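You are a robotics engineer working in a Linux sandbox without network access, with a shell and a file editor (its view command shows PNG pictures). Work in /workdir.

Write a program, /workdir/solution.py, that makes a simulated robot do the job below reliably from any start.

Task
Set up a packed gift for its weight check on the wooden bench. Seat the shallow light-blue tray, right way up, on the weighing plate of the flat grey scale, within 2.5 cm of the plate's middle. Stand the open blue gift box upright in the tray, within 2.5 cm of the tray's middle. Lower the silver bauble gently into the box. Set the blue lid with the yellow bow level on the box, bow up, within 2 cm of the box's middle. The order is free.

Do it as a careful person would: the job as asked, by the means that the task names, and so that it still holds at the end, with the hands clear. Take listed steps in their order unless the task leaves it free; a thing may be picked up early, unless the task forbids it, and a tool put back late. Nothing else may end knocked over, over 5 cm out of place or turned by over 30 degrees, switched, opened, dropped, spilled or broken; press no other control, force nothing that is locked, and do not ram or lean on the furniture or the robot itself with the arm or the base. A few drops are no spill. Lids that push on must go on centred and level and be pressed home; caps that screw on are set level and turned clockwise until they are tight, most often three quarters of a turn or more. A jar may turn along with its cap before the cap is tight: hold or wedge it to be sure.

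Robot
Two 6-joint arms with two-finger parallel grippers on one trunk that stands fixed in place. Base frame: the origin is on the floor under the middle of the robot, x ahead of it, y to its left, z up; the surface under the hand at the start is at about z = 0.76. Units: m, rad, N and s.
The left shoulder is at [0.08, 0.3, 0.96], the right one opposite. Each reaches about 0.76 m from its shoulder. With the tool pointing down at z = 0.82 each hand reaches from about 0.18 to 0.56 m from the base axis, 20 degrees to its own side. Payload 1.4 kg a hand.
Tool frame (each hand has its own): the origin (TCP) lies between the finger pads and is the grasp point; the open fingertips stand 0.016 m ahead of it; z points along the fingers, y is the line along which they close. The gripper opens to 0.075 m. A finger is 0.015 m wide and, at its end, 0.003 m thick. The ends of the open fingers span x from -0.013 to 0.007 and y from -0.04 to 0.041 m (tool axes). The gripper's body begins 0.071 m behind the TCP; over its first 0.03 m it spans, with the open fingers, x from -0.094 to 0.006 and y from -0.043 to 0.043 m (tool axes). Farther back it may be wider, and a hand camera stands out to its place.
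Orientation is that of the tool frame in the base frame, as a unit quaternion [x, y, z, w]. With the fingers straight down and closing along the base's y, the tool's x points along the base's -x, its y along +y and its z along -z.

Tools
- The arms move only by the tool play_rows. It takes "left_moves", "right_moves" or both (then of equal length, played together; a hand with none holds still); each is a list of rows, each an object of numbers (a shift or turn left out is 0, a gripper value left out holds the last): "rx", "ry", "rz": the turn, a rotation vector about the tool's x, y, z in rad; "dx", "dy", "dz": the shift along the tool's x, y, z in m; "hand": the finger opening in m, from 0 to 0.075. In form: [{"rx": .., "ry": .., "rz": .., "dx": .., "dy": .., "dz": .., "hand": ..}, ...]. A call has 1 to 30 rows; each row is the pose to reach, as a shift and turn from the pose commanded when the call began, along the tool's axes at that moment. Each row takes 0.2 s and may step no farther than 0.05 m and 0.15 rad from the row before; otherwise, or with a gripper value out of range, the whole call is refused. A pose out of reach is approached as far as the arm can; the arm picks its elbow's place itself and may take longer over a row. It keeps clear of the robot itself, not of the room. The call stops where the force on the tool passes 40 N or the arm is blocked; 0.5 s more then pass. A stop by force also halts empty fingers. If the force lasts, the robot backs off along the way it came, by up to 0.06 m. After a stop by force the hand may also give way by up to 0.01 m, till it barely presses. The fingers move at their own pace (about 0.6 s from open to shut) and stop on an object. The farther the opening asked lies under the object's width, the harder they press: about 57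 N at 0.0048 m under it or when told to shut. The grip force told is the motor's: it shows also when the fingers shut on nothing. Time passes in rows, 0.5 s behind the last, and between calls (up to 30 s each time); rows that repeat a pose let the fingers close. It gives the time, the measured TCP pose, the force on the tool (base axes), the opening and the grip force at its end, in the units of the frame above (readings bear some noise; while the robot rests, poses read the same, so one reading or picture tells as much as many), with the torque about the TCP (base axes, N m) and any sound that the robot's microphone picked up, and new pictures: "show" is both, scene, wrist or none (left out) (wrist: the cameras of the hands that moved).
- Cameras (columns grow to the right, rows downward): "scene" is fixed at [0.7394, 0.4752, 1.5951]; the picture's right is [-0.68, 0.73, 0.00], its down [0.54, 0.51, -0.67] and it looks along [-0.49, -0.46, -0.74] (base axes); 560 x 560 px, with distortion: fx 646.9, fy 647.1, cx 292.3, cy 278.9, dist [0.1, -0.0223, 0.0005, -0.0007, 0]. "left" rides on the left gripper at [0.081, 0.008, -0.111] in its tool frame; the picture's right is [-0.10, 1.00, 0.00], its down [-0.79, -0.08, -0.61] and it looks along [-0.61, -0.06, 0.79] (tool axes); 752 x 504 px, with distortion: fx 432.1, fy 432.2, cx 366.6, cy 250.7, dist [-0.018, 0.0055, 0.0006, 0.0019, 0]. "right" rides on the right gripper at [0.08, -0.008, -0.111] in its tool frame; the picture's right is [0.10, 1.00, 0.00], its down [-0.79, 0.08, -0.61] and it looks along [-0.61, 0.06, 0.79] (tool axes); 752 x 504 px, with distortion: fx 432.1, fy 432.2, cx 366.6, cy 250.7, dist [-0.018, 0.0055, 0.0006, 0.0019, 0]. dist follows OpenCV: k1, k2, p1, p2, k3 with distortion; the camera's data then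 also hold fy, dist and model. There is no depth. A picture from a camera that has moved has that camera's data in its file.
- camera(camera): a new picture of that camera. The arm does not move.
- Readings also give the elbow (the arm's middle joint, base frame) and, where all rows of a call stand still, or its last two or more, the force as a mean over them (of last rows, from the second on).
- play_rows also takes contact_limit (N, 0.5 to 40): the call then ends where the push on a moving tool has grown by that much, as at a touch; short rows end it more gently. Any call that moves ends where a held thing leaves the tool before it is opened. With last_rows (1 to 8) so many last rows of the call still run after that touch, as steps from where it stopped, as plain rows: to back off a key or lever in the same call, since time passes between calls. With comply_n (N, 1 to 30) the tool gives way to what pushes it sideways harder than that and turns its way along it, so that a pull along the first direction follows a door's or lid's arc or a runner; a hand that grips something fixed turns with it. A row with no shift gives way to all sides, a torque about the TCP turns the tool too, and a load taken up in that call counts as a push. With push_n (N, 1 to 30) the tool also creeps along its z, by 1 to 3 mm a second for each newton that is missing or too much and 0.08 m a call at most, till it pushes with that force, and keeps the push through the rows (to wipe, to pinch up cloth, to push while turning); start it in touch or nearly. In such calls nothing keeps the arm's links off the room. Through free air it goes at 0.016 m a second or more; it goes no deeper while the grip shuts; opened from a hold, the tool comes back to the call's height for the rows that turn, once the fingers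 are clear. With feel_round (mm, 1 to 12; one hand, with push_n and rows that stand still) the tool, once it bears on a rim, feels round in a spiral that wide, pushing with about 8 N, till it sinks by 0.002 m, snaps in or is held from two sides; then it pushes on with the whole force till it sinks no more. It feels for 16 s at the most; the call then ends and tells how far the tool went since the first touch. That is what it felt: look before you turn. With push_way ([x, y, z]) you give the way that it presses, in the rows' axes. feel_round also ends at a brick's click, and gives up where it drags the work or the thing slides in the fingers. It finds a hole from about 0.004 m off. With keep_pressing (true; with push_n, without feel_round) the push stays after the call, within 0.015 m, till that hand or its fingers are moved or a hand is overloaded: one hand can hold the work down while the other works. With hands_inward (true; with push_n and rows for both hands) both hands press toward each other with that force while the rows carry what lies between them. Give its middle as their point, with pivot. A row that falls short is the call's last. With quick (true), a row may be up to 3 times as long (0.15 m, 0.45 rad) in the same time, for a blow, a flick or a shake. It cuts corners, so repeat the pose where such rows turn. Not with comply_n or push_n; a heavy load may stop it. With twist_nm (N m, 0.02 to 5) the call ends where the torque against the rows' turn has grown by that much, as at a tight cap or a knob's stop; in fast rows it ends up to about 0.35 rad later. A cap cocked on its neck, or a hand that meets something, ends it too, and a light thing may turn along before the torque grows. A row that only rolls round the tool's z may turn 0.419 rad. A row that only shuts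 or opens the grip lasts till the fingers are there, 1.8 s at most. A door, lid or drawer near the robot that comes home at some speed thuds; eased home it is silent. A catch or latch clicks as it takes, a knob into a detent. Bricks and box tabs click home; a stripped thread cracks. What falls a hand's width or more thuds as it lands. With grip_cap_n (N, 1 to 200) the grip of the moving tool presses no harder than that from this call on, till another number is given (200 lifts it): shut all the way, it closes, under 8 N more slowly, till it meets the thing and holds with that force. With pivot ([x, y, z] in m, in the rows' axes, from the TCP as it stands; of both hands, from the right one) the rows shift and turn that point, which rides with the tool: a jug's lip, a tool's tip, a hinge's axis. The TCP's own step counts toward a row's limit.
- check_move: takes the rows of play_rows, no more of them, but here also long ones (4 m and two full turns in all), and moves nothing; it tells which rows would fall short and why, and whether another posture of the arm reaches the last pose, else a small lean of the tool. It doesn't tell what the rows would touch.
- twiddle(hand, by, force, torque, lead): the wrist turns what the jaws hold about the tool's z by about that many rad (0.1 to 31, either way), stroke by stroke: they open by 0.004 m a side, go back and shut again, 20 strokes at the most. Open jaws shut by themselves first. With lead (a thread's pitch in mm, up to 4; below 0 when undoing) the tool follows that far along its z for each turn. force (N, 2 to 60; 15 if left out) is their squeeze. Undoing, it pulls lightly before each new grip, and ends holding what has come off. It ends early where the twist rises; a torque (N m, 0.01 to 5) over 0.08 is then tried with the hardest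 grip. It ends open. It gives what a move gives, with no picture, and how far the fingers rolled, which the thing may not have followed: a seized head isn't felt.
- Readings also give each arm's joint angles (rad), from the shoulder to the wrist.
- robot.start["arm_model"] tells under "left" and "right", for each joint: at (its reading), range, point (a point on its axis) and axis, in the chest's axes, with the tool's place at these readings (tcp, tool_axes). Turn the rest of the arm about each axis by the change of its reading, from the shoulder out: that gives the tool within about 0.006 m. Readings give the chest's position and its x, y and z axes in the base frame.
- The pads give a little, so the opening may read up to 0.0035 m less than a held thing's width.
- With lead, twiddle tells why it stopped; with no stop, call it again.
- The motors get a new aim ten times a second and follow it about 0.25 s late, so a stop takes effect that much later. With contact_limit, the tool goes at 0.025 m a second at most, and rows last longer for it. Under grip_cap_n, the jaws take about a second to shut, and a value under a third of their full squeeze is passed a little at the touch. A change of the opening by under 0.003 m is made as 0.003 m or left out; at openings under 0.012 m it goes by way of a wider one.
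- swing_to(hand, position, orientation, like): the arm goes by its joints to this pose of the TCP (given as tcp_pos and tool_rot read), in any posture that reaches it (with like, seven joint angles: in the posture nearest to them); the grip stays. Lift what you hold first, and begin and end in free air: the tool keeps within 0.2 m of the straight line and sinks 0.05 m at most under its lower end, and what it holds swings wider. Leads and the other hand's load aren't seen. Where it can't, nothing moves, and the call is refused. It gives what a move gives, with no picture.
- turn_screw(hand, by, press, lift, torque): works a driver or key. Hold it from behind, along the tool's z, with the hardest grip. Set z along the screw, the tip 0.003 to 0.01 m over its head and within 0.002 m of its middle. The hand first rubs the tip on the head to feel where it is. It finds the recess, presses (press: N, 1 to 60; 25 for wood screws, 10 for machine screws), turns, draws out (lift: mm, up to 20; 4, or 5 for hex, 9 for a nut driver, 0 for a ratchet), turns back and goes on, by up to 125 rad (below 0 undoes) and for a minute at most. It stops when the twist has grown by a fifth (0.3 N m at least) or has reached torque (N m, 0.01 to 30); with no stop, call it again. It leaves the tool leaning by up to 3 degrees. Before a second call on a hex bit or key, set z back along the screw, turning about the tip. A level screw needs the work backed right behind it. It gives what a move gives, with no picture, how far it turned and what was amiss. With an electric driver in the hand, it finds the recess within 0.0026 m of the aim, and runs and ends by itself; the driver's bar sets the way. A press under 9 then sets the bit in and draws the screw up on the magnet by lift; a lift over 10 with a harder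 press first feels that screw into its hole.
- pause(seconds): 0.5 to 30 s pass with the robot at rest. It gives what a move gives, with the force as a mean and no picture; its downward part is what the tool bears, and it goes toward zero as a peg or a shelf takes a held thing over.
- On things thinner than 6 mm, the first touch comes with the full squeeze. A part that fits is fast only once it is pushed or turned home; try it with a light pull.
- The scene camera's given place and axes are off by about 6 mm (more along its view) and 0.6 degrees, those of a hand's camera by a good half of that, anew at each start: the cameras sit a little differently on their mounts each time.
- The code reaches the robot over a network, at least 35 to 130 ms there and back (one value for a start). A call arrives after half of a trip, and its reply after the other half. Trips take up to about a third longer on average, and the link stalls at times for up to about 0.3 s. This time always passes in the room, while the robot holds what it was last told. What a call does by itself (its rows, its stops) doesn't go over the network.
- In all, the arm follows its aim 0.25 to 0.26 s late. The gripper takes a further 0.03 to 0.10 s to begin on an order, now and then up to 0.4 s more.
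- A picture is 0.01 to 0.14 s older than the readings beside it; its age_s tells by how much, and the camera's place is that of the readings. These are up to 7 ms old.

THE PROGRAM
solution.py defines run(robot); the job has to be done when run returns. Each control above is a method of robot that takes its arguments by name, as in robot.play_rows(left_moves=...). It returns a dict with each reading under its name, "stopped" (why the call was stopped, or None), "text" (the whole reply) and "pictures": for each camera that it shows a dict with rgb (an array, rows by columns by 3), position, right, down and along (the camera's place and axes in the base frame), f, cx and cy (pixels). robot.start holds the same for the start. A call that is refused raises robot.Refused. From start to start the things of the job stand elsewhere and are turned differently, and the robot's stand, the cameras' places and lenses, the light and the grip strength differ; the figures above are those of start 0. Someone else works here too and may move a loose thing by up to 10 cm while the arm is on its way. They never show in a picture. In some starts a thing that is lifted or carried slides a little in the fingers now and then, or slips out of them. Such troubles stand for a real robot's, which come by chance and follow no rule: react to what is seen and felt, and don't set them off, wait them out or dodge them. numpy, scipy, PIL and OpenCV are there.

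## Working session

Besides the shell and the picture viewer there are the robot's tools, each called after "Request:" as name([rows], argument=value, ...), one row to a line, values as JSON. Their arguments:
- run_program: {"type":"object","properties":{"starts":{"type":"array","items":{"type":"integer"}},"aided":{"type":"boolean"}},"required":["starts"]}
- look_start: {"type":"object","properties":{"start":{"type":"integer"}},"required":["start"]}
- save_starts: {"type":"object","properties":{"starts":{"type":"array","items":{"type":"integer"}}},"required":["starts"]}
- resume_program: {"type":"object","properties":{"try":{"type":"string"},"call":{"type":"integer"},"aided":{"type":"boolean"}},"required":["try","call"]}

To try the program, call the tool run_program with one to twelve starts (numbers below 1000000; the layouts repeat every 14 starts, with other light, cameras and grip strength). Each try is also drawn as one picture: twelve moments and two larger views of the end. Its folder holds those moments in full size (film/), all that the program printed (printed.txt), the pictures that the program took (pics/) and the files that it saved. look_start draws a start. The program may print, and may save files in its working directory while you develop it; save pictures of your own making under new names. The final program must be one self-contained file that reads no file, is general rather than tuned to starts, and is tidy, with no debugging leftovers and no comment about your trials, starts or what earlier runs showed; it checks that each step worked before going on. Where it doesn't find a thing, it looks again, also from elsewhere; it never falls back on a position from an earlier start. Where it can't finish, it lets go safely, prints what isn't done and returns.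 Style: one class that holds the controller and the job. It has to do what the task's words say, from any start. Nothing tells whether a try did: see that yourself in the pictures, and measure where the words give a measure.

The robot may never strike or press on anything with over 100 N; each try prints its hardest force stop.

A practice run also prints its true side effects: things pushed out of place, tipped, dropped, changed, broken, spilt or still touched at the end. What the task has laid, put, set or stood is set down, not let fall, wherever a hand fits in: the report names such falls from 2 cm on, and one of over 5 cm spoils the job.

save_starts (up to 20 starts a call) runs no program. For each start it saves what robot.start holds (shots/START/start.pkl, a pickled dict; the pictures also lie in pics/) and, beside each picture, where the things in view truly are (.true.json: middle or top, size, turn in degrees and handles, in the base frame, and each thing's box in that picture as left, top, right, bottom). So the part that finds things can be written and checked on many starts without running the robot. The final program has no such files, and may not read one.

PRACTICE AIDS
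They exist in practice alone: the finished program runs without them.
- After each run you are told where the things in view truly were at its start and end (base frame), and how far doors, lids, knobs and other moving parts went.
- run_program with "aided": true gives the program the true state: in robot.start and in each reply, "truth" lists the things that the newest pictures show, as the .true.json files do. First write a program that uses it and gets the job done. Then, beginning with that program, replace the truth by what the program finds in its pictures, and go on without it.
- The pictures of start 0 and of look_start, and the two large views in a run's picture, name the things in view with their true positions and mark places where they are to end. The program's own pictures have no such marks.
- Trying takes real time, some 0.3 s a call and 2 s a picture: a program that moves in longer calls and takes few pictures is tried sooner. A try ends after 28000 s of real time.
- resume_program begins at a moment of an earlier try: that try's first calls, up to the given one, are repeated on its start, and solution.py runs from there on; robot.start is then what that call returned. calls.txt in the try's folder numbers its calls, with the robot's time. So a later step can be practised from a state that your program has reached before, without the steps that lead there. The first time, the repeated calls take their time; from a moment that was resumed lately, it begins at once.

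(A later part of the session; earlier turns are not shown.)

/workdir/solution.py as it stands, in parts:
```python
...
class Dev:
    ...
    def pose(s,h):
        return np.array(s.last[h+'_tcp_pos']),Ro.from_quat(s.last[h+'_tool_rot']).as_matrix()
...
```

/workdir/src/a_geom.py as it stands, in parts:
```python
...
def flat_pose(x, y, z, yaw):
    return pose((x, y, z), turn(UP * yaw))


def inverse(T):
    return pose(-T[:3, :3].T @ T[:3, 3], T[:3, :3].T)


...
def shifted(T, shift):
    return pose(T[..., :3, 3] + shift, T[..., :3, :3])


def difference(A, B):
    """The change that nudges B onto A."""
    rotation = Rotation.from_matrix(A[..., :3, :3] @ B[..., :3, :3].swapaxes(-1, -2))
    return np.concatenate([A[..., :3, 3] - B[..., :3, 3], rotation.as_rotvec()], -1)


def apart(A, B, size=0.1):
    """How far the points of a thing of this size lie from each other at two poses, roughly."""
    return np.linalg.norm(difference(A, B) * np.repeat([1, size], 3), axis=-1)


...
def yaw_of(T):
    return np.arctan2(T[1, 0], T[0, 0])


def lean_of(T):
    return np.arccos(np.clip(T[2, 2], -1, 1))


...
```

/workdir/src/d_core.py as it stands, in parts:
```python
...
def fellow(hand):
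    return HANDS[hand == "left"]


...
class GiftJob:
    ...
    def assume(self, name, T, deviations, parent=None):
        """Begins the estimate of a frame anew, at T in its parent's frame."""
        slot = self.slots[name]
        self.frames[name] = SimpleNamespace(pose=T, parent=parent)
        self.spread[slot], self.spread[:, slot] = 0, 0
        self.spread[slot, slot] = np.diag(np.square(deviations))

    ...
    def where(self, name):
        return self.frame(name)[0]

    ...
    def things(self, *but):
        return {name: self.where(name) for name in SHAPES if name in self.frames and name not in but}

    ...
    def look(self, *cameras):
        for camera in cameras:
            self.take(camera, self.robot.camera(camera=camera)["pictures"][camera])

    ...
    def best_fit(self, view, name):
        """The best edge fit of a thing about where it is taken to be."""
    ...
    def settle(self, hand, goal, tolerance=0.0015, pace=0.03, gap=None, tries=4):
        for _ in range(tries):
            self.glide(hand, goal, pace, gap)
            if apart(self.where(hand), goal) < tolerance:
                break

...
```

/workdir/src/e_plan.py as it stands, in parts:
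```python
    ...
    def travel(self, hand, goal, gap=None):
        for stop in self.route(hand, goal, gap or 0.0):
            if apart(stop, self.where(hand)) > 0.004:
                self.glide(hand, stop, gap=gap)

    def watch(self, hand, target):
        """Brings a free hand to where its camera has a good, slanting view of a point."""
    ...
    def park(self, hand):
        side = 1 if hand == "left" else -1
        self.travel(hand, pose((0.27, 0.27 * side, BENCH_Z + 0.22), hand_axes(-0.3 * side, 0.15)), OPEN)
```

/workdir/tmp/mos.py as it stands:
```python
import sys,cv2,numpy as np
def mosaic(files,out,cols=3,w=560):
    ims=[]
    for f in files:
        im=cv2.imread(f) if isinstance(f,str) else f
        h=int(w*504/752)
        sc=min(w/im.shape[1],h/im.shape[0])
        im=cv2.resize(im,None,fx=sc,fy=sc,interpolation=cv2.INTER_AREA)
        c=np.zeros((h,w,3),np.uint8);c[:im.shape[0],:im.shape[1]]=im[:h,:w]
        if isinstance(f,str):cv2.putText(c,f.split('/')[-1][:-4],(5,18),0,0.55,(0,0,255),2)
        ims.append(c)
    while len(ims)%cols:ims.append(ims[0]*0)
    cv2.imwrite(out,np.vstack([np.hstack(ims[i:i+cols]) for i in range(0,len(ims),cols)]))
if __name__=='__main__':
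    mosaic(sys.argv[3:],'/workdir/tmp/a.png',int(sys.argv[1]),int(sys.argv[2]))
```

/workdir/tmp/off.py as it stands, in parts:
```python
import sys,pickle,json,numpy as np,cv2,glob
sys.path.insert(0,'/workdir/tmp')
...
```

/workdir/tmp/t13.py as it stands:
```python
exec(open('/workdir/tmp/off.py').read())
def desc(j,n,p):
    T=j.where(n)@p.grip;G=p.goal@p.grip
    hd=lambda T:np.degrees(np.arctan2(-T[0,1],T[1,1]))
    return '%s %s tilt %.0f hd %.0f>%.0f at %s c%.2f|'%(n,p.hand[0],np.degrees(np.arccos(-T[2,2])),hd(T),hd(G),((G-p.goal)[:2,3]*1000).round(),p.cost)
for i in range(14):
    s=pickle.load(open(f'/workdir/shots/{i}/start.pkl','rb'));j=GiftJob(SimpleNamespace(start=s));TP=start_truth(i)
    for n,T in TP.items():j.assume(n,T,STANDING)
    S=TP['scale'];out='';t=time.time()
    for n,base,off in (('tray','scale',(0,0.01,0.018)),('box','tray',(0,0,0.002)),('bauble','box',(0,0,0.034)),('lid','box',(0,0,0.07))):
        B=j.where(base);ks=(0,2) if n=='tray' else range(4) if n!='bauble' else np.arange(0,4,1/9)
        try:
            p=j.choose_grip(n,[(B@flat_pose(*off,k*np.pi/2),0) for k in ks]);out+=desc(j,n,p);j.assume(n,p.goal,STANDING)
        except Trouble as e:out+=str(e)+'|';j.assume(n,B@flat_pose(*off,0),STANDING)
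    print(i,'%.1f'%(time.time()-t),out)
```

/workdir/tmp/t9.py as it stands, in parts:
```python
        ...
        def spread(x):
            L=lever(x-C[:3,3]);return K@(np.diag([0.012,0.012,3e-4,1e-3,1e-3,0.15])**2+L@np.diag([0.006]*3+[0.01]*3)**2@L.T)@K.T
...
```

```bash
cd /workdir; sed -i 's/^import sys,pickle/import time,sys,pickle/' tmp/off.py; python3 tmp/t13.py
```

```text
0 3.0 tray l tilt 9 hd 90>-90 at [-68.   6.] c0.24|box l tilt 29 hd -80>-90 at [-64.  10.] c0.54|bauble l tilt 37 hd -43>-0 at [-11.   0.] c0.70|lid l tilt 37 hd -81>-0 at [-11.   0.] c0.67|
1 2.8 tray l tilt 29 hd -0>-0 at [-10.  84.] c0.51|box l tilt 37 hd -9>-0 at [-11.  64.] c0.66|bauble l tilt 45 hd 16>-0 at [-12.   0.] c1.06|lid r tilt 53 hd 50>-0 at [-13.   0.] c0.98|
2 3.5 tray l tilt 21 hd -0>-0 at [-8. 83.] c0.41|box r tilt 25 hd 16>-0 at [ -9. -64.] c0.46|bauble l tilt 41 hd -7>-0 at [-12.   0.] c0.96|lid r tilt 37 hd 79>-0 at [-11.   0.] c0.68|
3 2.6 tray r tilt 29 hd -0>-0 at [-10. -84.] c0.53|box r tilt 37 hd -10>0 at [-11. -64.] c0.65|bauble l tilt 49 hd -7>-0 at [-12.   0.] c1.87|lid r tilt 45 hd 98>-0 at [-12.   0.] c0.85|
4 2.0 tray l tilt 41 hd -0>-0 at [-12.  83.] c0.87|box r tilt 45 hd 19>-0 at [-12. -64.] c0.82|no hand can bring the bauble to its place|lid r tilt 53 hd -3>-0 at [-13.   0.] c1.08|
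5 2.3 tray l tilt 37 hd -0>-0 at [-11.  84.] c0.81|box r tilt 53 hd -10>0 at [-13. -64.] c0.94|bauble l tilt 53 hd -25>-0 at [-13.   0.] c2.03|lid l tilt 53 hd -7>-0 at [-13.   0.] c1.02|
6 4.1 tray l tilt 25 hd -0>-0 at [-9. 84.] c0.56|box r tilt 41 hd 22>-0 at [-12. -64.] c0.74|bauble l tilt 45 hd 10>-0 at [-12.   0.] c1.06|lid l tilt 45 hd 12>-0 at [-12.   0.] c0.82|
7 1.9 tray l tilt 25 hd -0>-0 at [-9. 84.] c0.54|box r tilt 41 hd -7>-0 at [-12. -64.] c0.74|bauble l tilt 45 hd -21>0 at [-12.  -0.] c1.15|lid l tilt 45 hd -21>-0 at [-12.   0.] c0.82|
8 2.8 tray l tilt 9 hd 90>-90 at [-68.   6.] c0.27|box r tilt 29 hd -12>-0 at [-10. -64.] c0.57|bauble l tilt 37 hd 15>-0 at [-11.   0.] c0.70|lid l tilt 37 hd -93>-0 at [-11.   0.] c0.66|
9 2.1 tray l tilt 41 hd -0>-0 at [-12.  84.] c0.72|box r tilt 49 hd -22>-0 at [-12. -64.] c0.95|bauble l tilt 53 hd 12>-0 at [-13.   0.] c2.04|lid l tilt 53 hd 26>-0 at [-13.   0.] c1.02|
10 2.0 tray l tilt 41 hd -0>-0 at [-12.  83.] c0.83|box r tilt 45 hd -16>-0 at [-12. -64.] c0.82|no hand can bring the bauble to its place|lid r tilt 53 hd 67>-0 at [-13.   0.] c1.08|
11 3.0 tray r tilt 13 hd 90>90 at [-68.  -7.] c0.28|box r tilt 29 hd 19>90 at [-64. -10.] c0.53|bauble l tilt 41 hd -12>-0 at [-12.   0.] c0.97|lid r tilt 37 hd -34>-0 at [-11.   0.] c0.74|
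12 3.2 tray l tilt 21 hd -0>-0 at [-8. 83.] c0.48|box r tilt 25 hd 5>0 at [ -9. -64.] c0.46|bauble l tilt 41 hd -33>-0 at [-12.   0.] c0.96|lid r tilt 37 hd 95>-0 at [-11.   0.] c0.68|
13 2.2 tray l tilt 25 hd -0>-0 at [-9. 84.] c0.55|box r tilt 41 hd 48>0 at [-12. -64.] c0.74|bauble l tilt 45 hd -11>-0 at [-12.   0.] c1.21|lid l tilt 45 hd -7>-0 at [-12.   0.] c0.82|
```

```bash
cd /workdir; cat > devtail.py <<'E'

import pickle, time
np.set_printoptions(precision=1, suppress=True, linewidth=200)
NAMES={'weighing tray':'tray','gift box':'box','box lid':'lid','parcel scale':'scale','round bauble':'bauble'}
class Spy:
    def __init__(s,robot):
        s.r=robot;s.start=robot.start;s.Refused=robot.Refused;s.n=0;s.truth=robot.start.get('truth');s.log=[];s.pics=3
    def __getattr__(s,name):
        def f(**k):
            o=getattr(s.r,name)(**k);s.n+=1;s.pics+=len(o.get('pictures') or {})
            if o.get('truth'):s.truth=o['truth']
            s.log.append((name,k,{a:b for a,b in o.items() if a!='pictures'}))
            return o
        return f
def mmdeg(d):return np.r_[d[:3]*1000,np.degrees(d[3:])]
class DevJob(GiftJob):
    def __init__(s,robot):
        s.f=open('dev.txt','w',buffering=1);super().__init__(Spy(robot));s.snaps=0
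    def p(s,*a):print('#%d'%s.robot.n,*a,file=s.f)
    def say(s,t):s.p('SAY',t);print(t)
    def take(s,camera,picture):
        state=pickle.dumps((s.frames,s.arms,s.spread,s.readings and {k:v for k,v in s.readings.items() if k!='pictures'}))
        before=s.things()
        super().take(camera,picture);v=s.views[camera];out=''
        pickle.dump((camera,{k:(cv2.imencode('.png',x)[1] if k=='rgb' else x) for k,x in picture.items()},state),open('snap%03d.pkl'%s.robot.n if s.robot.n else 'snap000%s.pkl'%camera,'wb'))
        for n in before:
            if n in v.seen:f=v.seen[n];out+=' %s:%d/%d/%.2f/%.2f'%(n,f.count,f.against,f.share,f.match)
            else:
                f=s.best_fit(v,n)
                if f is not None:out+=' (%s:%d/%d/%.2f/%.2f)'%(n,f.count,f.against,f.share,f.match)
        s.p('look',camera,'pic',s.robot.pics-1,out)
    def truth(s,*names):
        for t in s.robot.truth or ():
            n=NAMES.get(t['name'])
            if n in names and 'centre' in t:
                e=''
                if n in s.frames:
                    T=s.where(n);e='est %s yaw %.1f lean %.1f'%(T[:3,3]*1000,np.degrees(yaw_of(T)),np.degrees(lean_of(T)))
                s.p('   truth',n,t['centre'],t['foot_top_z'],t['yaw'],t['tilt'],e)
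    def glide(s,hand,goal,*a,**k):
        d0=apart(goal,s.where(hand))
        try:super().glide(hand,goal,*a,**k)
        finally:s.p('glide',hand,'%.0f'%(d0*1000),'to',(goal[:3,3]*1000).round(),'err',mmdeg(difference(s.where(hand),goal)),'F',s.readings[hand+'_force'],'gap',s.gap(hand),s.readings['stopped'] or '')
    def set_fingers(s,hand,gap,*a,**k):
        r=super().set_fingers(hand,gap,*a,**k);s.p('fingers',hand,gap,k,'->',s.gap(hand),s.readings[hand+'_grip_force'],r or '');return r
    def choose_grip(s,name,*a,**k):
        p=super().choose_grip(name,*a,**k);T=s.where(name)@p.grip;G=p.goal@p.grip;hd=lambda T:np.degrees(np.arctan2(-T[0,1],T[1,1]))
        s.p('plan %s %s tilt %.0f hd %.0f>%.0f at %s c%.2f'%(name,p.hand,np.degrees(np.arccos(-T[2,2])),hd(T),hd(G),((G-p.goal)[:2,3]*1000).round(),p.cost));return p
    def seek(s,name,*a,**k):
        r=super().seek(name,*a,**k);s.p('seek',name,r,s.where(name)[:3,3]*1000 if r else '',[c for c,v in s.views.items() if name in v.seen]);return r
    def done(s):
        pickle.dump(s.robot.log,open('log.pkl','wb'))
E
cat > exp1.py <<'E'

def pick(j,name,plan,observe=True):
    hand=plan.hand
    def at(back):return j.where(name)@plan.grip@pose((0,0,-back))
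    j.travel(hand,shifted(at(0.04),UP*0.03),OPENING[name]);j.look(hand,'scene')
    j.settle(hand,at(0.03),0.003);j.look(hand)
    j.settle(hand,at(0.0),pace=0.012);j.look(hand,'scene');j.truth(name)
    j.p('grip err',mmdeg(difference(inverse(j.where(name))@j.where(hand),plan.grip)))
    j.set_fingers(hand,0.0,6,grip_cap_n=SQUEEZE[name])
    j.assume(name,inverse(j.where(hand))@j.where(name),[0.003,0.003,0.003,0.04,0.04,0.04],hand)
    j.look(hand,'scene');j.truth(name)
    j.glide(hand,shifted(j.where(hand),UP*0.025),0.012)
    j.spread[j.slots[name],j.slots[name]]+=np.diag([0.003,0.003,0.003,0.04,0.04,0.04])**2
    j.look(hand,'scene');j.truth(name)
    j.p('in hand',mmdeg(difference(inverse(j.frames[name].pose),plan.grip)))
def put(j,name,plan,goal,hover):
    hand=plan.hand;other=fellow(hand)
    def at(up):return shifted(goal(),UP*up)@inverse(j.frames[name].pose)
    j.travel(hand,at(hover));j.look(hand,'scene');j.truth(name)
    if name!='tray':
        j.watch(other,j.where(name)[:3,3]-UP*0.02);j.look(other)
    low={'tray':0.008,'box':0.016,'lid':0.034,'bauble':0.01}[name]
    for i in range(2):
        j.settle(hand,at(low),0.001,0.012);j.look(*([other] if name!='tray' else []),hand,'scene');j.truth(name)
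        j.p('off',mmdeg(difference(j.where(name),goal())))
    j.settle(hand,at(low),0.001,0.012)
    j.glide(hand,at(-0.003),0.005,learn=False);j.look(*([other] if name!='tray' else []),hand,'scene');j.truth(name)
    j.p('off',mmdeg(difference(j.where(name),goal())))
    T=j.where(name);j.set_fingers(hand,OPENING[name],3);j.assume(name,T,[0.004]*3+[0.03]*3)
    j.glide(hand,shifted(j.where(hand)@pose((0,0,-0.04)),UP*0.03),0.015)
    j.look(*([other] if name!='tray' else []),hand,'scene');j.truth(name);j.p('off',mmdeg(difference(j.where(name),goal())))
def run(robot):
    j=DevJob(robot)
    try:
        for c in ('scene','left','right'):j.take(c,robot.start['pictures'][c])
        for n in ('scale','box','tray','lid','bauble'):j.seek(n)
        for h in HANDS:j.park(h)
        j.look('scene','left','right')
        for n in ('scale','box','tray','lid','bauble'):
            if n not in j.frames:j.seek(n)
        j.truth(*SHAPES)
        for n,base,off in (('tray','scale',(0,0.01,0.018)),('box','tray',(0,0,0.002)),('bauble','box',(0,0,0.034)),('lid','box',(0,0,0.07))):
            ks=(0,2) if n=='tray' else range(4) if n!='bauble' else np.arange(0,4,1/9)
            B=j.where(base);plan=j.choose_grip(n,[(B@flat_pose(*off,k*np.pi/2),0) for k in ks]);rel=inverse(B)@plan.goal
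            if np.linalg.norm(j.where(fellow(plan.hand))[0,3]-0.27)>0.02:j.park(fellow(plan.hand))
            pick(j,n,plan)
            put(j,n,plan,lambda:j.where(base)@rel,HOVER[n])
        for h in HANDS:j.park(h)
    except Trouble as e:j.p('TROUBLE',e)
    finally:j.done()
E
cat > build.sh <<'E'
#!/bin/bash
# build.sh            -> final solution.py ; build.sh X.py -> with dev harness and X.py
cd /workdir
if [ -z "$1" ]; then cat src/*.py > solution.py; else cat src/*.py devtail.py "$@" > solution.py; fi
python3 -m py_compile solution.py
E
chmod +x build.sh; ./build.sh exp1.py
```

```text
(no output)
```

Request:
run_program(starts=[7], aided=true)

```text
start 7: the program ran to its end; ended at 280 s after 219 calls; force stops 0; side effects: none; picture: runs/007_start7/film.png
truly, at the start (base frame, m): weighing tray middle [0.363, 0.233, 0.766], turned -90.0 degrees; parcel scale pan top [0.608, 0.03, 0.778], turned -90.0 degrees; gift box middle [0.537, -0.223, 0.808], turned -7.0 degrees; weighing tray floor top [0.363, 0.233, 0.762], turned -90.0 degrees; round bauble middle [0.696, 0.167, 0.797], turned 9.0 degrees; gift box top [0.537, -0.223, 0.764], turned -7.0 degrees; box lid middle [0.351, 0.03, 0.786], turned -21.0 degrees; stock card middle [0.575, -0.4, 0.76], turned -87.0 degrees; tall glitter penguin middle [0.632, 0.401, 0.942], turned -98.0 degrees; ink pad middle [0.7, -0.33, 0.768], turned -90.0 degrees; parcel scale tare button middle [0.504, -0.025, 0.779], slid to -0.0 (shut 0.0, open 0.002); parcel scale middle [0.59, 0.03, 0.769], turned -90.0 degrees
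truly, at the end (base frame, m): weighing tray middle [0.444, 0.226, 0.766], turned -91.0 degrees; gift box middle [0.63, 0.03, 0.826], turned 0.0 degrees; weighing tray floor top [0.444, 0.226, 0.762], turned -91.0 degrees; box lid middle [0.637, 0.03, 0.887], turned 0.0 degrees; parcel scale tare button middle [0.504, -0.025, 0.779], slid to -0.0 (shut 0.0, open 0.002); stock card middle [0.575, -0.4, 0.76], turned -87.0 degrees; tall glitter penguin middle [0.632, 0.401, 0.942], turned -98.0 degrees; top right bench drawer middle [0.52, 0.17, 0.629], slid to 0.0 (shut 0.0, open 0.42); parcel scale middle [0.59, 0.03, 0.769], turned -90.0 degrees
truly, parts that move: parcel scale tare button slides from 0 (shut) to 2 (open) mm: -0 at the start, -0 to -0 on the way, -0 at the end; top right bench drawer slides from 0 (shut) to 420 (open) mm: 0 at the start, 0 to 0 on the way, 0 at the end; middle right bench drawer slides from 0 (shut) to 420 (open) mm: 0 at the start, 0 to 0 on the way, 0 at the end; printer switch turns from 9 (shut) to -9 (open) degrees: 9 at the start, 9 to 9 on the way, 9 at the end; print key slides from 0 (shut) to 2 (open) mm: -0 at the start, -0 to -0 on the way, -0 at the end; printer lid turns from 0 (shut) to 100 (open) degrees: -0 at the start, -0 to -0 on the way, -0 at the end; turntable switch turns from 9 (shut) to -9 (open) degrees: 9 at the start, 9 to 9 on the way, 9 at the end; turntable plate turns from 0 (shut) to 360 (open) degrees: -0 at the start, -0 to -0 on the way, -0 at the end
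```

```bash
cd /workdir; cut -c1-170 runs/007_start7/dev.txt | head -120
```

```text
#0 look scene pic 2 
#0 look left pic 2 
#0 look right pic 2 
#0 seek scale True [592.3  27.3 760. ] ['scene']
#0 seek box True [ 539.8 -224.3  760.1] ['scene']
#0 seek tray True [365.8 237.5 759.9] ['scene', 'left']
#0 seek lid True [355.1  32.3 760. ] ['scene']
#0 seek bauble True [700.3 168.8 790. ] ['scene']
#1 glide left 136 to [270. 305. 935.] err [-1.   1.1  0.1  0.1 -0.   0.1] F [2.9, 0.0, 0.7] gap 0.075 
#2 glide left 60 to [270. 270. 980.] err [ 0.1  0.2  1.6  0.  -0.  -0. ] F [-0.4, 1.6, -2.3] gap 0.075 
#3 glide right 139 to [ 270. -303.  933.] err [-1.2  0.5 -0.8 -0.1  0.2 -0. ] F [3.7, -0.9, 2.6] gap 0.075 
#4 glide right 61 to [ 270. -270.  980.] err [ 0.6  0.8  2.   0.3 -0.5  0.2] F [3.5, -0.2, -1.2] gap 0.075 
#5 look scene pic 3  lid:69/0/0.95/0.79 tray:62/0/0.98/0.76 box:77/2/0.73/0.92 scale:100/0/1.00/0.90 bauble:32/1/0.76/1.00
#6 look left pic 4  lid:120/3/0.82/0.77 tray:140/0/1.00/0.76 box:63/0/0.43/0.57 (scale:32/0/0.35/0.56) bauble:24/0/0.57/0.63
#7 look right pic 5  lid:101/1/0.81/0.74 tray:44/0/0.47/0.53 box:74/0/0.42/0.61 (scale:15/0/0.17/0.19)
#7    truth tray [0.363, 0.233, 0.766] [0.76, 0.772] -90.0 0 est [367.6 236.6 760.2] yaw 89.6 lean 0.0
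#7    truth box [0.537, -0.223, 0.808] [0.76, 0.857] -7.0 0 est [ 538.8 -222.1  760.1] yaw -7.2 lean 0.0
#7    truth bauble [0.696, 0.167, 0.797] [0.76, 0.835] 9.0 0 est [700.6 167.5 790. ] yaw -14.2 lean 0.0
#7    truth lid [0.351, 0.03, 0.786] [0.76, 0.812] -21.0 0 est [354.6  32.8 759.9] yaw 158.6 lean 0.0
#7 plan tray left tilt 29 hd -0>-0 at [-9. 84.] c0.59
#8 glide left 167 to [339. 320. 847.] err [-0.3 -0.8 -2.7 -0.1  0.7 -0. ] F [0.2, -0.6, 2.6] gap 0.0237 
#9 look left pic 6  (lid:17/0/0.05/0.03) tray:134/0/0.60/0.47 scale:115/0/0.82/0.69 (bauble:7/0/0.14/0.09)
#10 look scene pic 7  lid:68/0/0.93/0.79 tray:62/0/0.98/0.70 box:77/2/0.73/0.91 scale:100/0/1.00/0.91 bauble:33/0/0.79/1.00
#11 glide left 41 to [347. 320. 808.] err [-0.7 -0.8 -0.7  0.  -0.2 -0.4] F [-0.6, 1.0, 3.7] gap 0.0237 
#12 look left pic 8  (tray:30/124/0.13/-0.03) scale:98/0/0.64/0.50
#13 glide left 30 to [362. 320. 782.] err [ 1.6 -0.7  1.5  0.  -0.3  0.2] F [-3.7, 0.8, 1.5] gap 0.0237 
#14 glide left 2 to [362. 320. 782.] err [-1.4  0.4 -1.3  0.   0.1  0.3] F [1.0, 0.1, 0.9] gap 0.0237 
#15 glide left 2 to [362. 320. 782.] err [ 2.1 -0.7  1.7 -0.1 -0.2 -0.2] F [2.2, 0.6, -2.2] gap 0.0237 
#16 glide left 3 to [362. 320. 782.] err [ 1.3  1.3  0.6  0.  -0.3  0.3] F [0.3, -0.7, 1.8] gap 0.0237 
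#17 look left pic 9  (tray:20/114/0.08/-0.06) scale:83/0/0.49/0.27
#18 look scene pic 10  lid:68/0/0.93/0.80 (tray:0/42/0.00/-0.08) box:77/2/0.73/0.92 scale:100/0/1.00/0.91 bauble:32/0/0.76/1.00
#18    truth tray [0.444, 0.226, 0.766] [0.76, 0.772] -91.0 0 est [370.6 235.8 760. ] yaw 89.7 lean 0.1
#18 grip err [ 1.1  0.2  0.9 -0.3  0.1  0.1]
#19 fingers left 0.0 {'grip_cap_n': 25} -> 0.0 0.0 
#20 look left pic 11  (tray:49/16/0.23/0.18) scale:80/0/0.48/0.28 (bauble:12/1/0.23/-0.00)
#21 look scene pic 12  lid:69/0/0.95/0.79 (tray:13/45/0.21/-0.19) box:76/2/0.72/0.92 scale:100/0/1.00/0.91 bauble:32/0/0.76/1.00
#21    truth tray [0.444, 0.226, 0.766] [0.76, 0.772] -91.0 0 est [369.9 236.  760. ] yaw 89.8 lean 0.0
#22 glide left 25 to [357. 321. 805.] err [-0.7  0.3 -1.1  0.1  0.1  0.3] F [-0.2, 0.2, -2.4] gap 0.0 
#23 look left pic 13  (tray:81/45/0.41/0.48) scale:87/0/0.53/0.46 (bauble:20/1/0.39/0.34)
#24 look scene pic 14  lid:68/0/0.93/0.79 (tray:10/50/0.16/-0.37) box:77/2/0.73/0.92 scale:100/0/1.00/0.91 bauble:32/0/0.76/1.00
#24    truth tray [0.444, 0.226, 0.766] [0.76, 0.772] -91.0 0 est [368.8 236.8 783.5] yaw 90.0 lean 0.2
#24 in hand [ 1.1  3.  -1.6  0.2  0.2  0.2]
#25 glide left 48 to [356. 321. 852.] err [-0.5 -0.1  0.5  0.   0.1 -0.1] F [-0.1, -0.7, -3.3] gap 0.0 
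#26 glide left 206 to [356. 115. 852.] err [ 1.  -0.4 -0.8 -0.2  0.2  0.2] F [-4.6, 4.8, -0.3] gap 0.0 
#27 glide left 237 to [594. 115. 852.] err [ 4.4 -2.6  9.5 -0.  -1.4 -0.2] F [3.3, -2.4, 1.7] gap 0.0 
#28 glide left 43 to [594. 115. 818.] err [-5.2  1.6 -8.2  0.   0.8  0.1] F [-6.3, 2.7, 0.6] gap 0.0 
#29 look left pic 15  (scale:24/0/0.05/0.07) (bauble:23/5/0.23/0.33)
#30 look scene pic 16  lid:68/0/0.93/0.79 (tray:30/0/0.37/0.08) box:74/3/0.70/0.93 scale:70/0/0.70/0.32 bauble:33/0/0.79/1.00
#30    truth tray [0.444, 0.226, 0.766] [0.76, 0.772] -91.0 0 est [601.2  32.  789.5] yaw 89.7 lean 0.7
#31 glide left 7 to [594. 115. 806.] err [-1.4 -0.  -0.1  0.4  0.6 -0.3] F [-8.1, 3.4, -0.2] gap 0.0 
#32 glide left 2 to [594. 115. 806.] err [ 1.2  0.   0.4 -0.  -0.1 -0. ] F [2.8, -1.2, 0.5] gap 0.0 
#33 glide left 1 to [594. 115. 806.] err [-0.4 -1.2 -2.3 -0.1  0.  -0. ] F [6.6, -1.3, -0.1] gap 0.0 
#34 glide left 3 to [594. 115. 806.] err [-1.   1.4 -2.7  0.2  0.3  0. ] F [-0.7, 0.3, -1.4] gap 0.0 
#35 look left pic 17  (tray:36/22/0.15/0.06) (bauble:20/6/0.20/0.10)
#36 look scene pic 18  lid:69/0/0.95/0.79 (tray:28/0/0.34/0.07) box:74/3/0.70/0.93 scale:76/0/0.76/0.33 bauble:34/0/0.81/0.99
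#36    truth tray [0.444, 0.226, 0.766] [0.76, 0.772] -91.0 0 est [605.4  31.9 783. ] yaw 89.6 lean 0.3
#36 off [-1.1  1.5  4.9  0.2  0.3  0. ]
#37 glide left 3 to [594. 115. 806.] err [-1.2 -1.1 -1.1  0.   0.3 -0.3] F [-0.4, 0.9, -1.6] gap 0.0 
#38 glide left 2 to [594. 115. 806.] err [ 0.9  0.7 -0.8 -0.1 -0.1  0.1] F [0.2, -0.1, -1.3] gap 0.0 
#39 glide left 1 to [594. 115. 806.] err [-1.2 -0.2 -0.8 -0.   0.3 -0. ] F [2.1, 0.3, -0.9] gap 0.0 
#40 glide left 2 to [594. 115. 806.] err [ 0.3  0.8 -0.4  0.1  0.   0.2] F [-0.3, -0.4, -0.8] gap 0.0 
#41 look left pic 19  (bauble:21/6/0.20/0.30)
#42 look scene pic 20  lid:69/0/0.95/0.79 (tray:29/0/0.35/0.08) box:75/3/0.71/0.93 scale:76/0/0.76/0.33 bauble:33/0/0.79/0.99
#42    truth tray [0.444, 0.226, 0.766] [0.76, 0.772] -91.0 0 est [607.1  31.4 785.4] yaw 89.9 lean 0.3
#42 off [0.6 0.9 7.3 0.1 0.  0.2]
#43 glide left 1 to [594. 115. 806.] err [-0.6 -1.5  0.  -0.2  0.2 -0.1] F [2.4, -0.4, 0.0] gap 0.0 
#44 glide left 2 to [594. 115. 806.] err [ 0.5  1.2 -0.7 -0.1 -0.2  0.1] F [2.7, -0.4, -1.1] gap 0.0 
#45 glide left 2 to [594. 115. 806.] err [0.  0.4 1.  0.  0.  0.1] F [0.4, 0.4, -0.2] gap 0.0 
#46 glide left 1 to [594. 115. 806.] err [-0.2 -1.   0.9  0.  -0.1 -0.4] F [3.1, -1.5, 0.0] gap 0.0 
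#47 glide left 12 to [594. 115. 795.] err [1.3 0.8 3.6 0.  0.  0.2] F [-1.5, 0.3, 2.0] gap 0.0 
#48 look left pic 21  (tray:35/20/0.15/0.08) (scale:19/0/0.04/0.10) (bauble:17/5/0.16/0.23)
#49 look scene pic 22  lid:69/0/0.95/0.79 (tray:19/0/0.23/0.07) box:75/3/0.71/0.92 scale:76/0/0.76/0.32 bauble:33/0/0.79/0.99
#49    truth tray [0.444, 0.226, 0.766] [0.76, 0.772] -91.0 0 est [608.1  31.4 778.6] yaw 89.8 lean 0.2
#49 off [1.6 0.8 0.6 0.  0.  0.2]
#50 fingers left 0.024 {} -> 0.0239 0.1 
#51 glide left 68 to [576. 116. 864.] err [-0.1  2.  -5.  -0.1  0.6  0.2] F [1.2, 0.5, -2.2] gap 0.0239 
#52 look left pic 23  tray:96/2/0.48/0.13 (scale:118/0/0.30/0.62) bauble:50/0/0.57/0.53
#53 look scene pic 24  lid:69/0/0.95/0.79 box:74/3/0.70/0.93 scale:71/0/0.71/0.89 bauble:34/0/0.81/1.00
#53    truth tray [0.444, 0.226, 0.766] [0.76, 0.772] -91.0 0 est [622.5  30.  766.9] yaw 89.5 lean 0.3
#53 off [ 26.5  -0.4 -11.1   0.   -0.   -0.1]
#53 plan box right tilt 45 hd -7>-0 at [-13. -64.] c0.79
#54 glide left 298 to [270. 115. 920.] err [ 2.9 -2.   4.  -0.4 -1.3  0.3] F [2.7, -2.0, 1.0] gap 0.0745 
#55 glide left 169 to [270. 270. 980.] err [-2.1 -0.6 -3.3  0.2  1.1  0. ] F [-2.9, -0.6, -2.8] gap 0.0745 
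#56 glide left 4 to [270. 270. 980.] err [-0.6  0.4  1.9 -0.4 -0.5 -0.3] F [-0.4, -0.5, -1.5] gap 0.0745 
#57 glide right 57 to [ 265. -281.  942.] err [ 0.1 -0.7 -0.3  0.   0.1 -0.2] F [3.1, 0.8, 1.9] gap 0.0359 
#58 glide right 226 to [ 484. -281.  904.] err [ 0.3 -2.5 -1.7 -0.2  0.4 -0.2] F [-7.2, -0.2, 0.2] gap 0.0359 
#59 look right pic 25  (box:117/12/0.34/0.55)
#60 look scene pic 26  lid:69/0/0.95/0.79 box:73/2/0.70/0.90 scale:77/0/0.77/0.90 bauble:30/0/0.71/1.00
#61 glide right 36 to [ 491. -282.  867.] err [-0.3  1.7 -0.9  0.   0.1  0.1] F [-1.5, 0.6, 2.8] gap 0.0359 
#62 look right pic 27  (box:43/0/0.12/0.37)
#63 glide right 30 to [ 512. -285.  846.] err [-0.9  0.1  0.  -0.1 -0.  -0.1] F [-4.6, 0.2, 1.3] gap 0.0359 
#64 look right pic 28  (box:103/31/0.28/0.28)
#65 look scene pic 29  lid:69/0/0.95/0.79 box:66/2/0.63/0.86 scale:75/0/0.75/0.90 bauble:32/0/0.76/1.00
#65    truth box [0.537, -0.223, 0.808] [0.76, 0.857] -7.0 0 est [ 532.1 -223.   760.5] yaw -7.2 lean 0.1
#65 grip err [-0.9 -0.   0.  -0.1 -0.  -0.1]
#66 fingers right 0.0 {'grip_cap_n': 25} -> 0.0025 24.0 
#67 look right pic 30  (box:46/0/0.14/0.17)
#68 look scene pic 31  lid:68/0/0.93/0.79 box:63/1/0.60/0.85 scale:76/0/0.76/0.90 bauble:32/0/0.76/1.00
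#68    truth box [0.538, -0.221, 0.809] [0.76, 0.858] -6.0 0 est [ 532.9 -221.4  762. ] yaw -6.6 lean 0.8
#69 glide right 25 to [ 515. -283.  873.] err [-3.1 -0.6 -5.1 -0.4  0.9  0.2] F [0.7, 0.4, -3.9] gap 0.0025 
#70 look right pic 32  (box:59/0/0.18/0.27)
#71 look scene pic 33  lid:69/0/0.95/0.79 box:61/1/0.58/0.86 scale:74/0/0.74/0.90 bauble:31/0/0.74/1.00
#71    truth box [0.533, -0.222, 0.827] [0.777, 0.877] -6.0 1 est [ 527.2 -222.2  779.6] yaw -6.6 lean 1.3
#71 in hand [ 2.4 -0.8  1.4  0.8 -0.7 -0. ]
#72 glide right 24 to [ 512. -284.  892.] err [-0.2  0.2  0.2  0.  -0.  -0. ] F [1.8, -1.2, -3.8] gap 0.0025 
#73 glide right 249 to [512. -34. 892.] err [ 0.1 -2.5 -0.8 -0.  -0.1 -0.1] F [-3.8, -3.8, -1.1] gap 0.0025 
#74 glide right 100 to [612. -34. 892.] err [-0.5  1.2  1.9 -0.2  0.1  0.1] F [-12.5, -7.1, -2.0] gap 0.0025 
#75 glide right 8 to [612. -34. 885.] err [-1.1  0.4 -0.9  0.   0.4  0.2] F [5.0, 4.1, 1.1] gap 0.0025 
#76 look right pic 34  (box:150/0/0.40/0.28)
#77 look scene pic 35  (lid:9/0/0.12/0.11) box:54/0/0.51/0.73 (scale:17/0/0.17/0.21) bauble:32/0/0.76/0.99
#77    truth box [0.624, 0.024, 0.844] [0.794, 0.894] 0.0 1 est [616.5  27.6 791. ] yaw -0.3 lean 1.2
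#78 glide left 142 to [270. 137. 946.] err [ 1.2  1.4 -0.6  0.   0.1  0. ] F [0.6, 2.5, 0.7] gap 0.0745 
#79 glide left 244 to [510. 137. 910.] err [-0.6 -2.8  3.2 -0.1 -0.1  0.1] F [2.4, -1.7, 1.3] gap 0.0745 
#80 glide left 4 to [510. 137. 910.] err [ 1.1 -0.2  1.1 -0.1 -0.4 -0.1] F [-7.4, 1.9, -0.2] gap 0.0745 
#81 look left pic 36  (lid:14/0/0.04/0.04) (tray:5/1/0.04/0.07) box:145/4/0.55/0.69 scale:116/0/0.55/0.47 bauble:68/1/0.89/0.63
#82 glide right 13 to [612. -36. 870.] err [-2.  -0.1 -4.3 -0.1  0.4 -0.1] F [-5.9, -4.1, 0.1] gap 0.0025 
#83 glide right 5 to [612. -36. 870.] err [ 2.4 -0.3  6.9  0.2 -0.3  0. ] F [6.5, 4.0, -1.6] gap 0.0025 
#84 glide right 7 to [612. -36. 870.] err [-0.7 -0.2 -4.5 -0.2  0.1 -0.2] F [-10.5, -6.9, -0.3] gap 0.0025 
#85 glide right 5 to [612. -36. 870.] err [-0.1 -1.2 -2.2 -0.4  0.1  0.1] F [1.1, -0.3, -2.6] gap 0.0025 
#86 look left pic 37  (lid:14/0/0.04/0.04) box:153/6/0.59/0.69 scale:99/0/0.47/0.47 bauble:69/1/0.90/0.61
```

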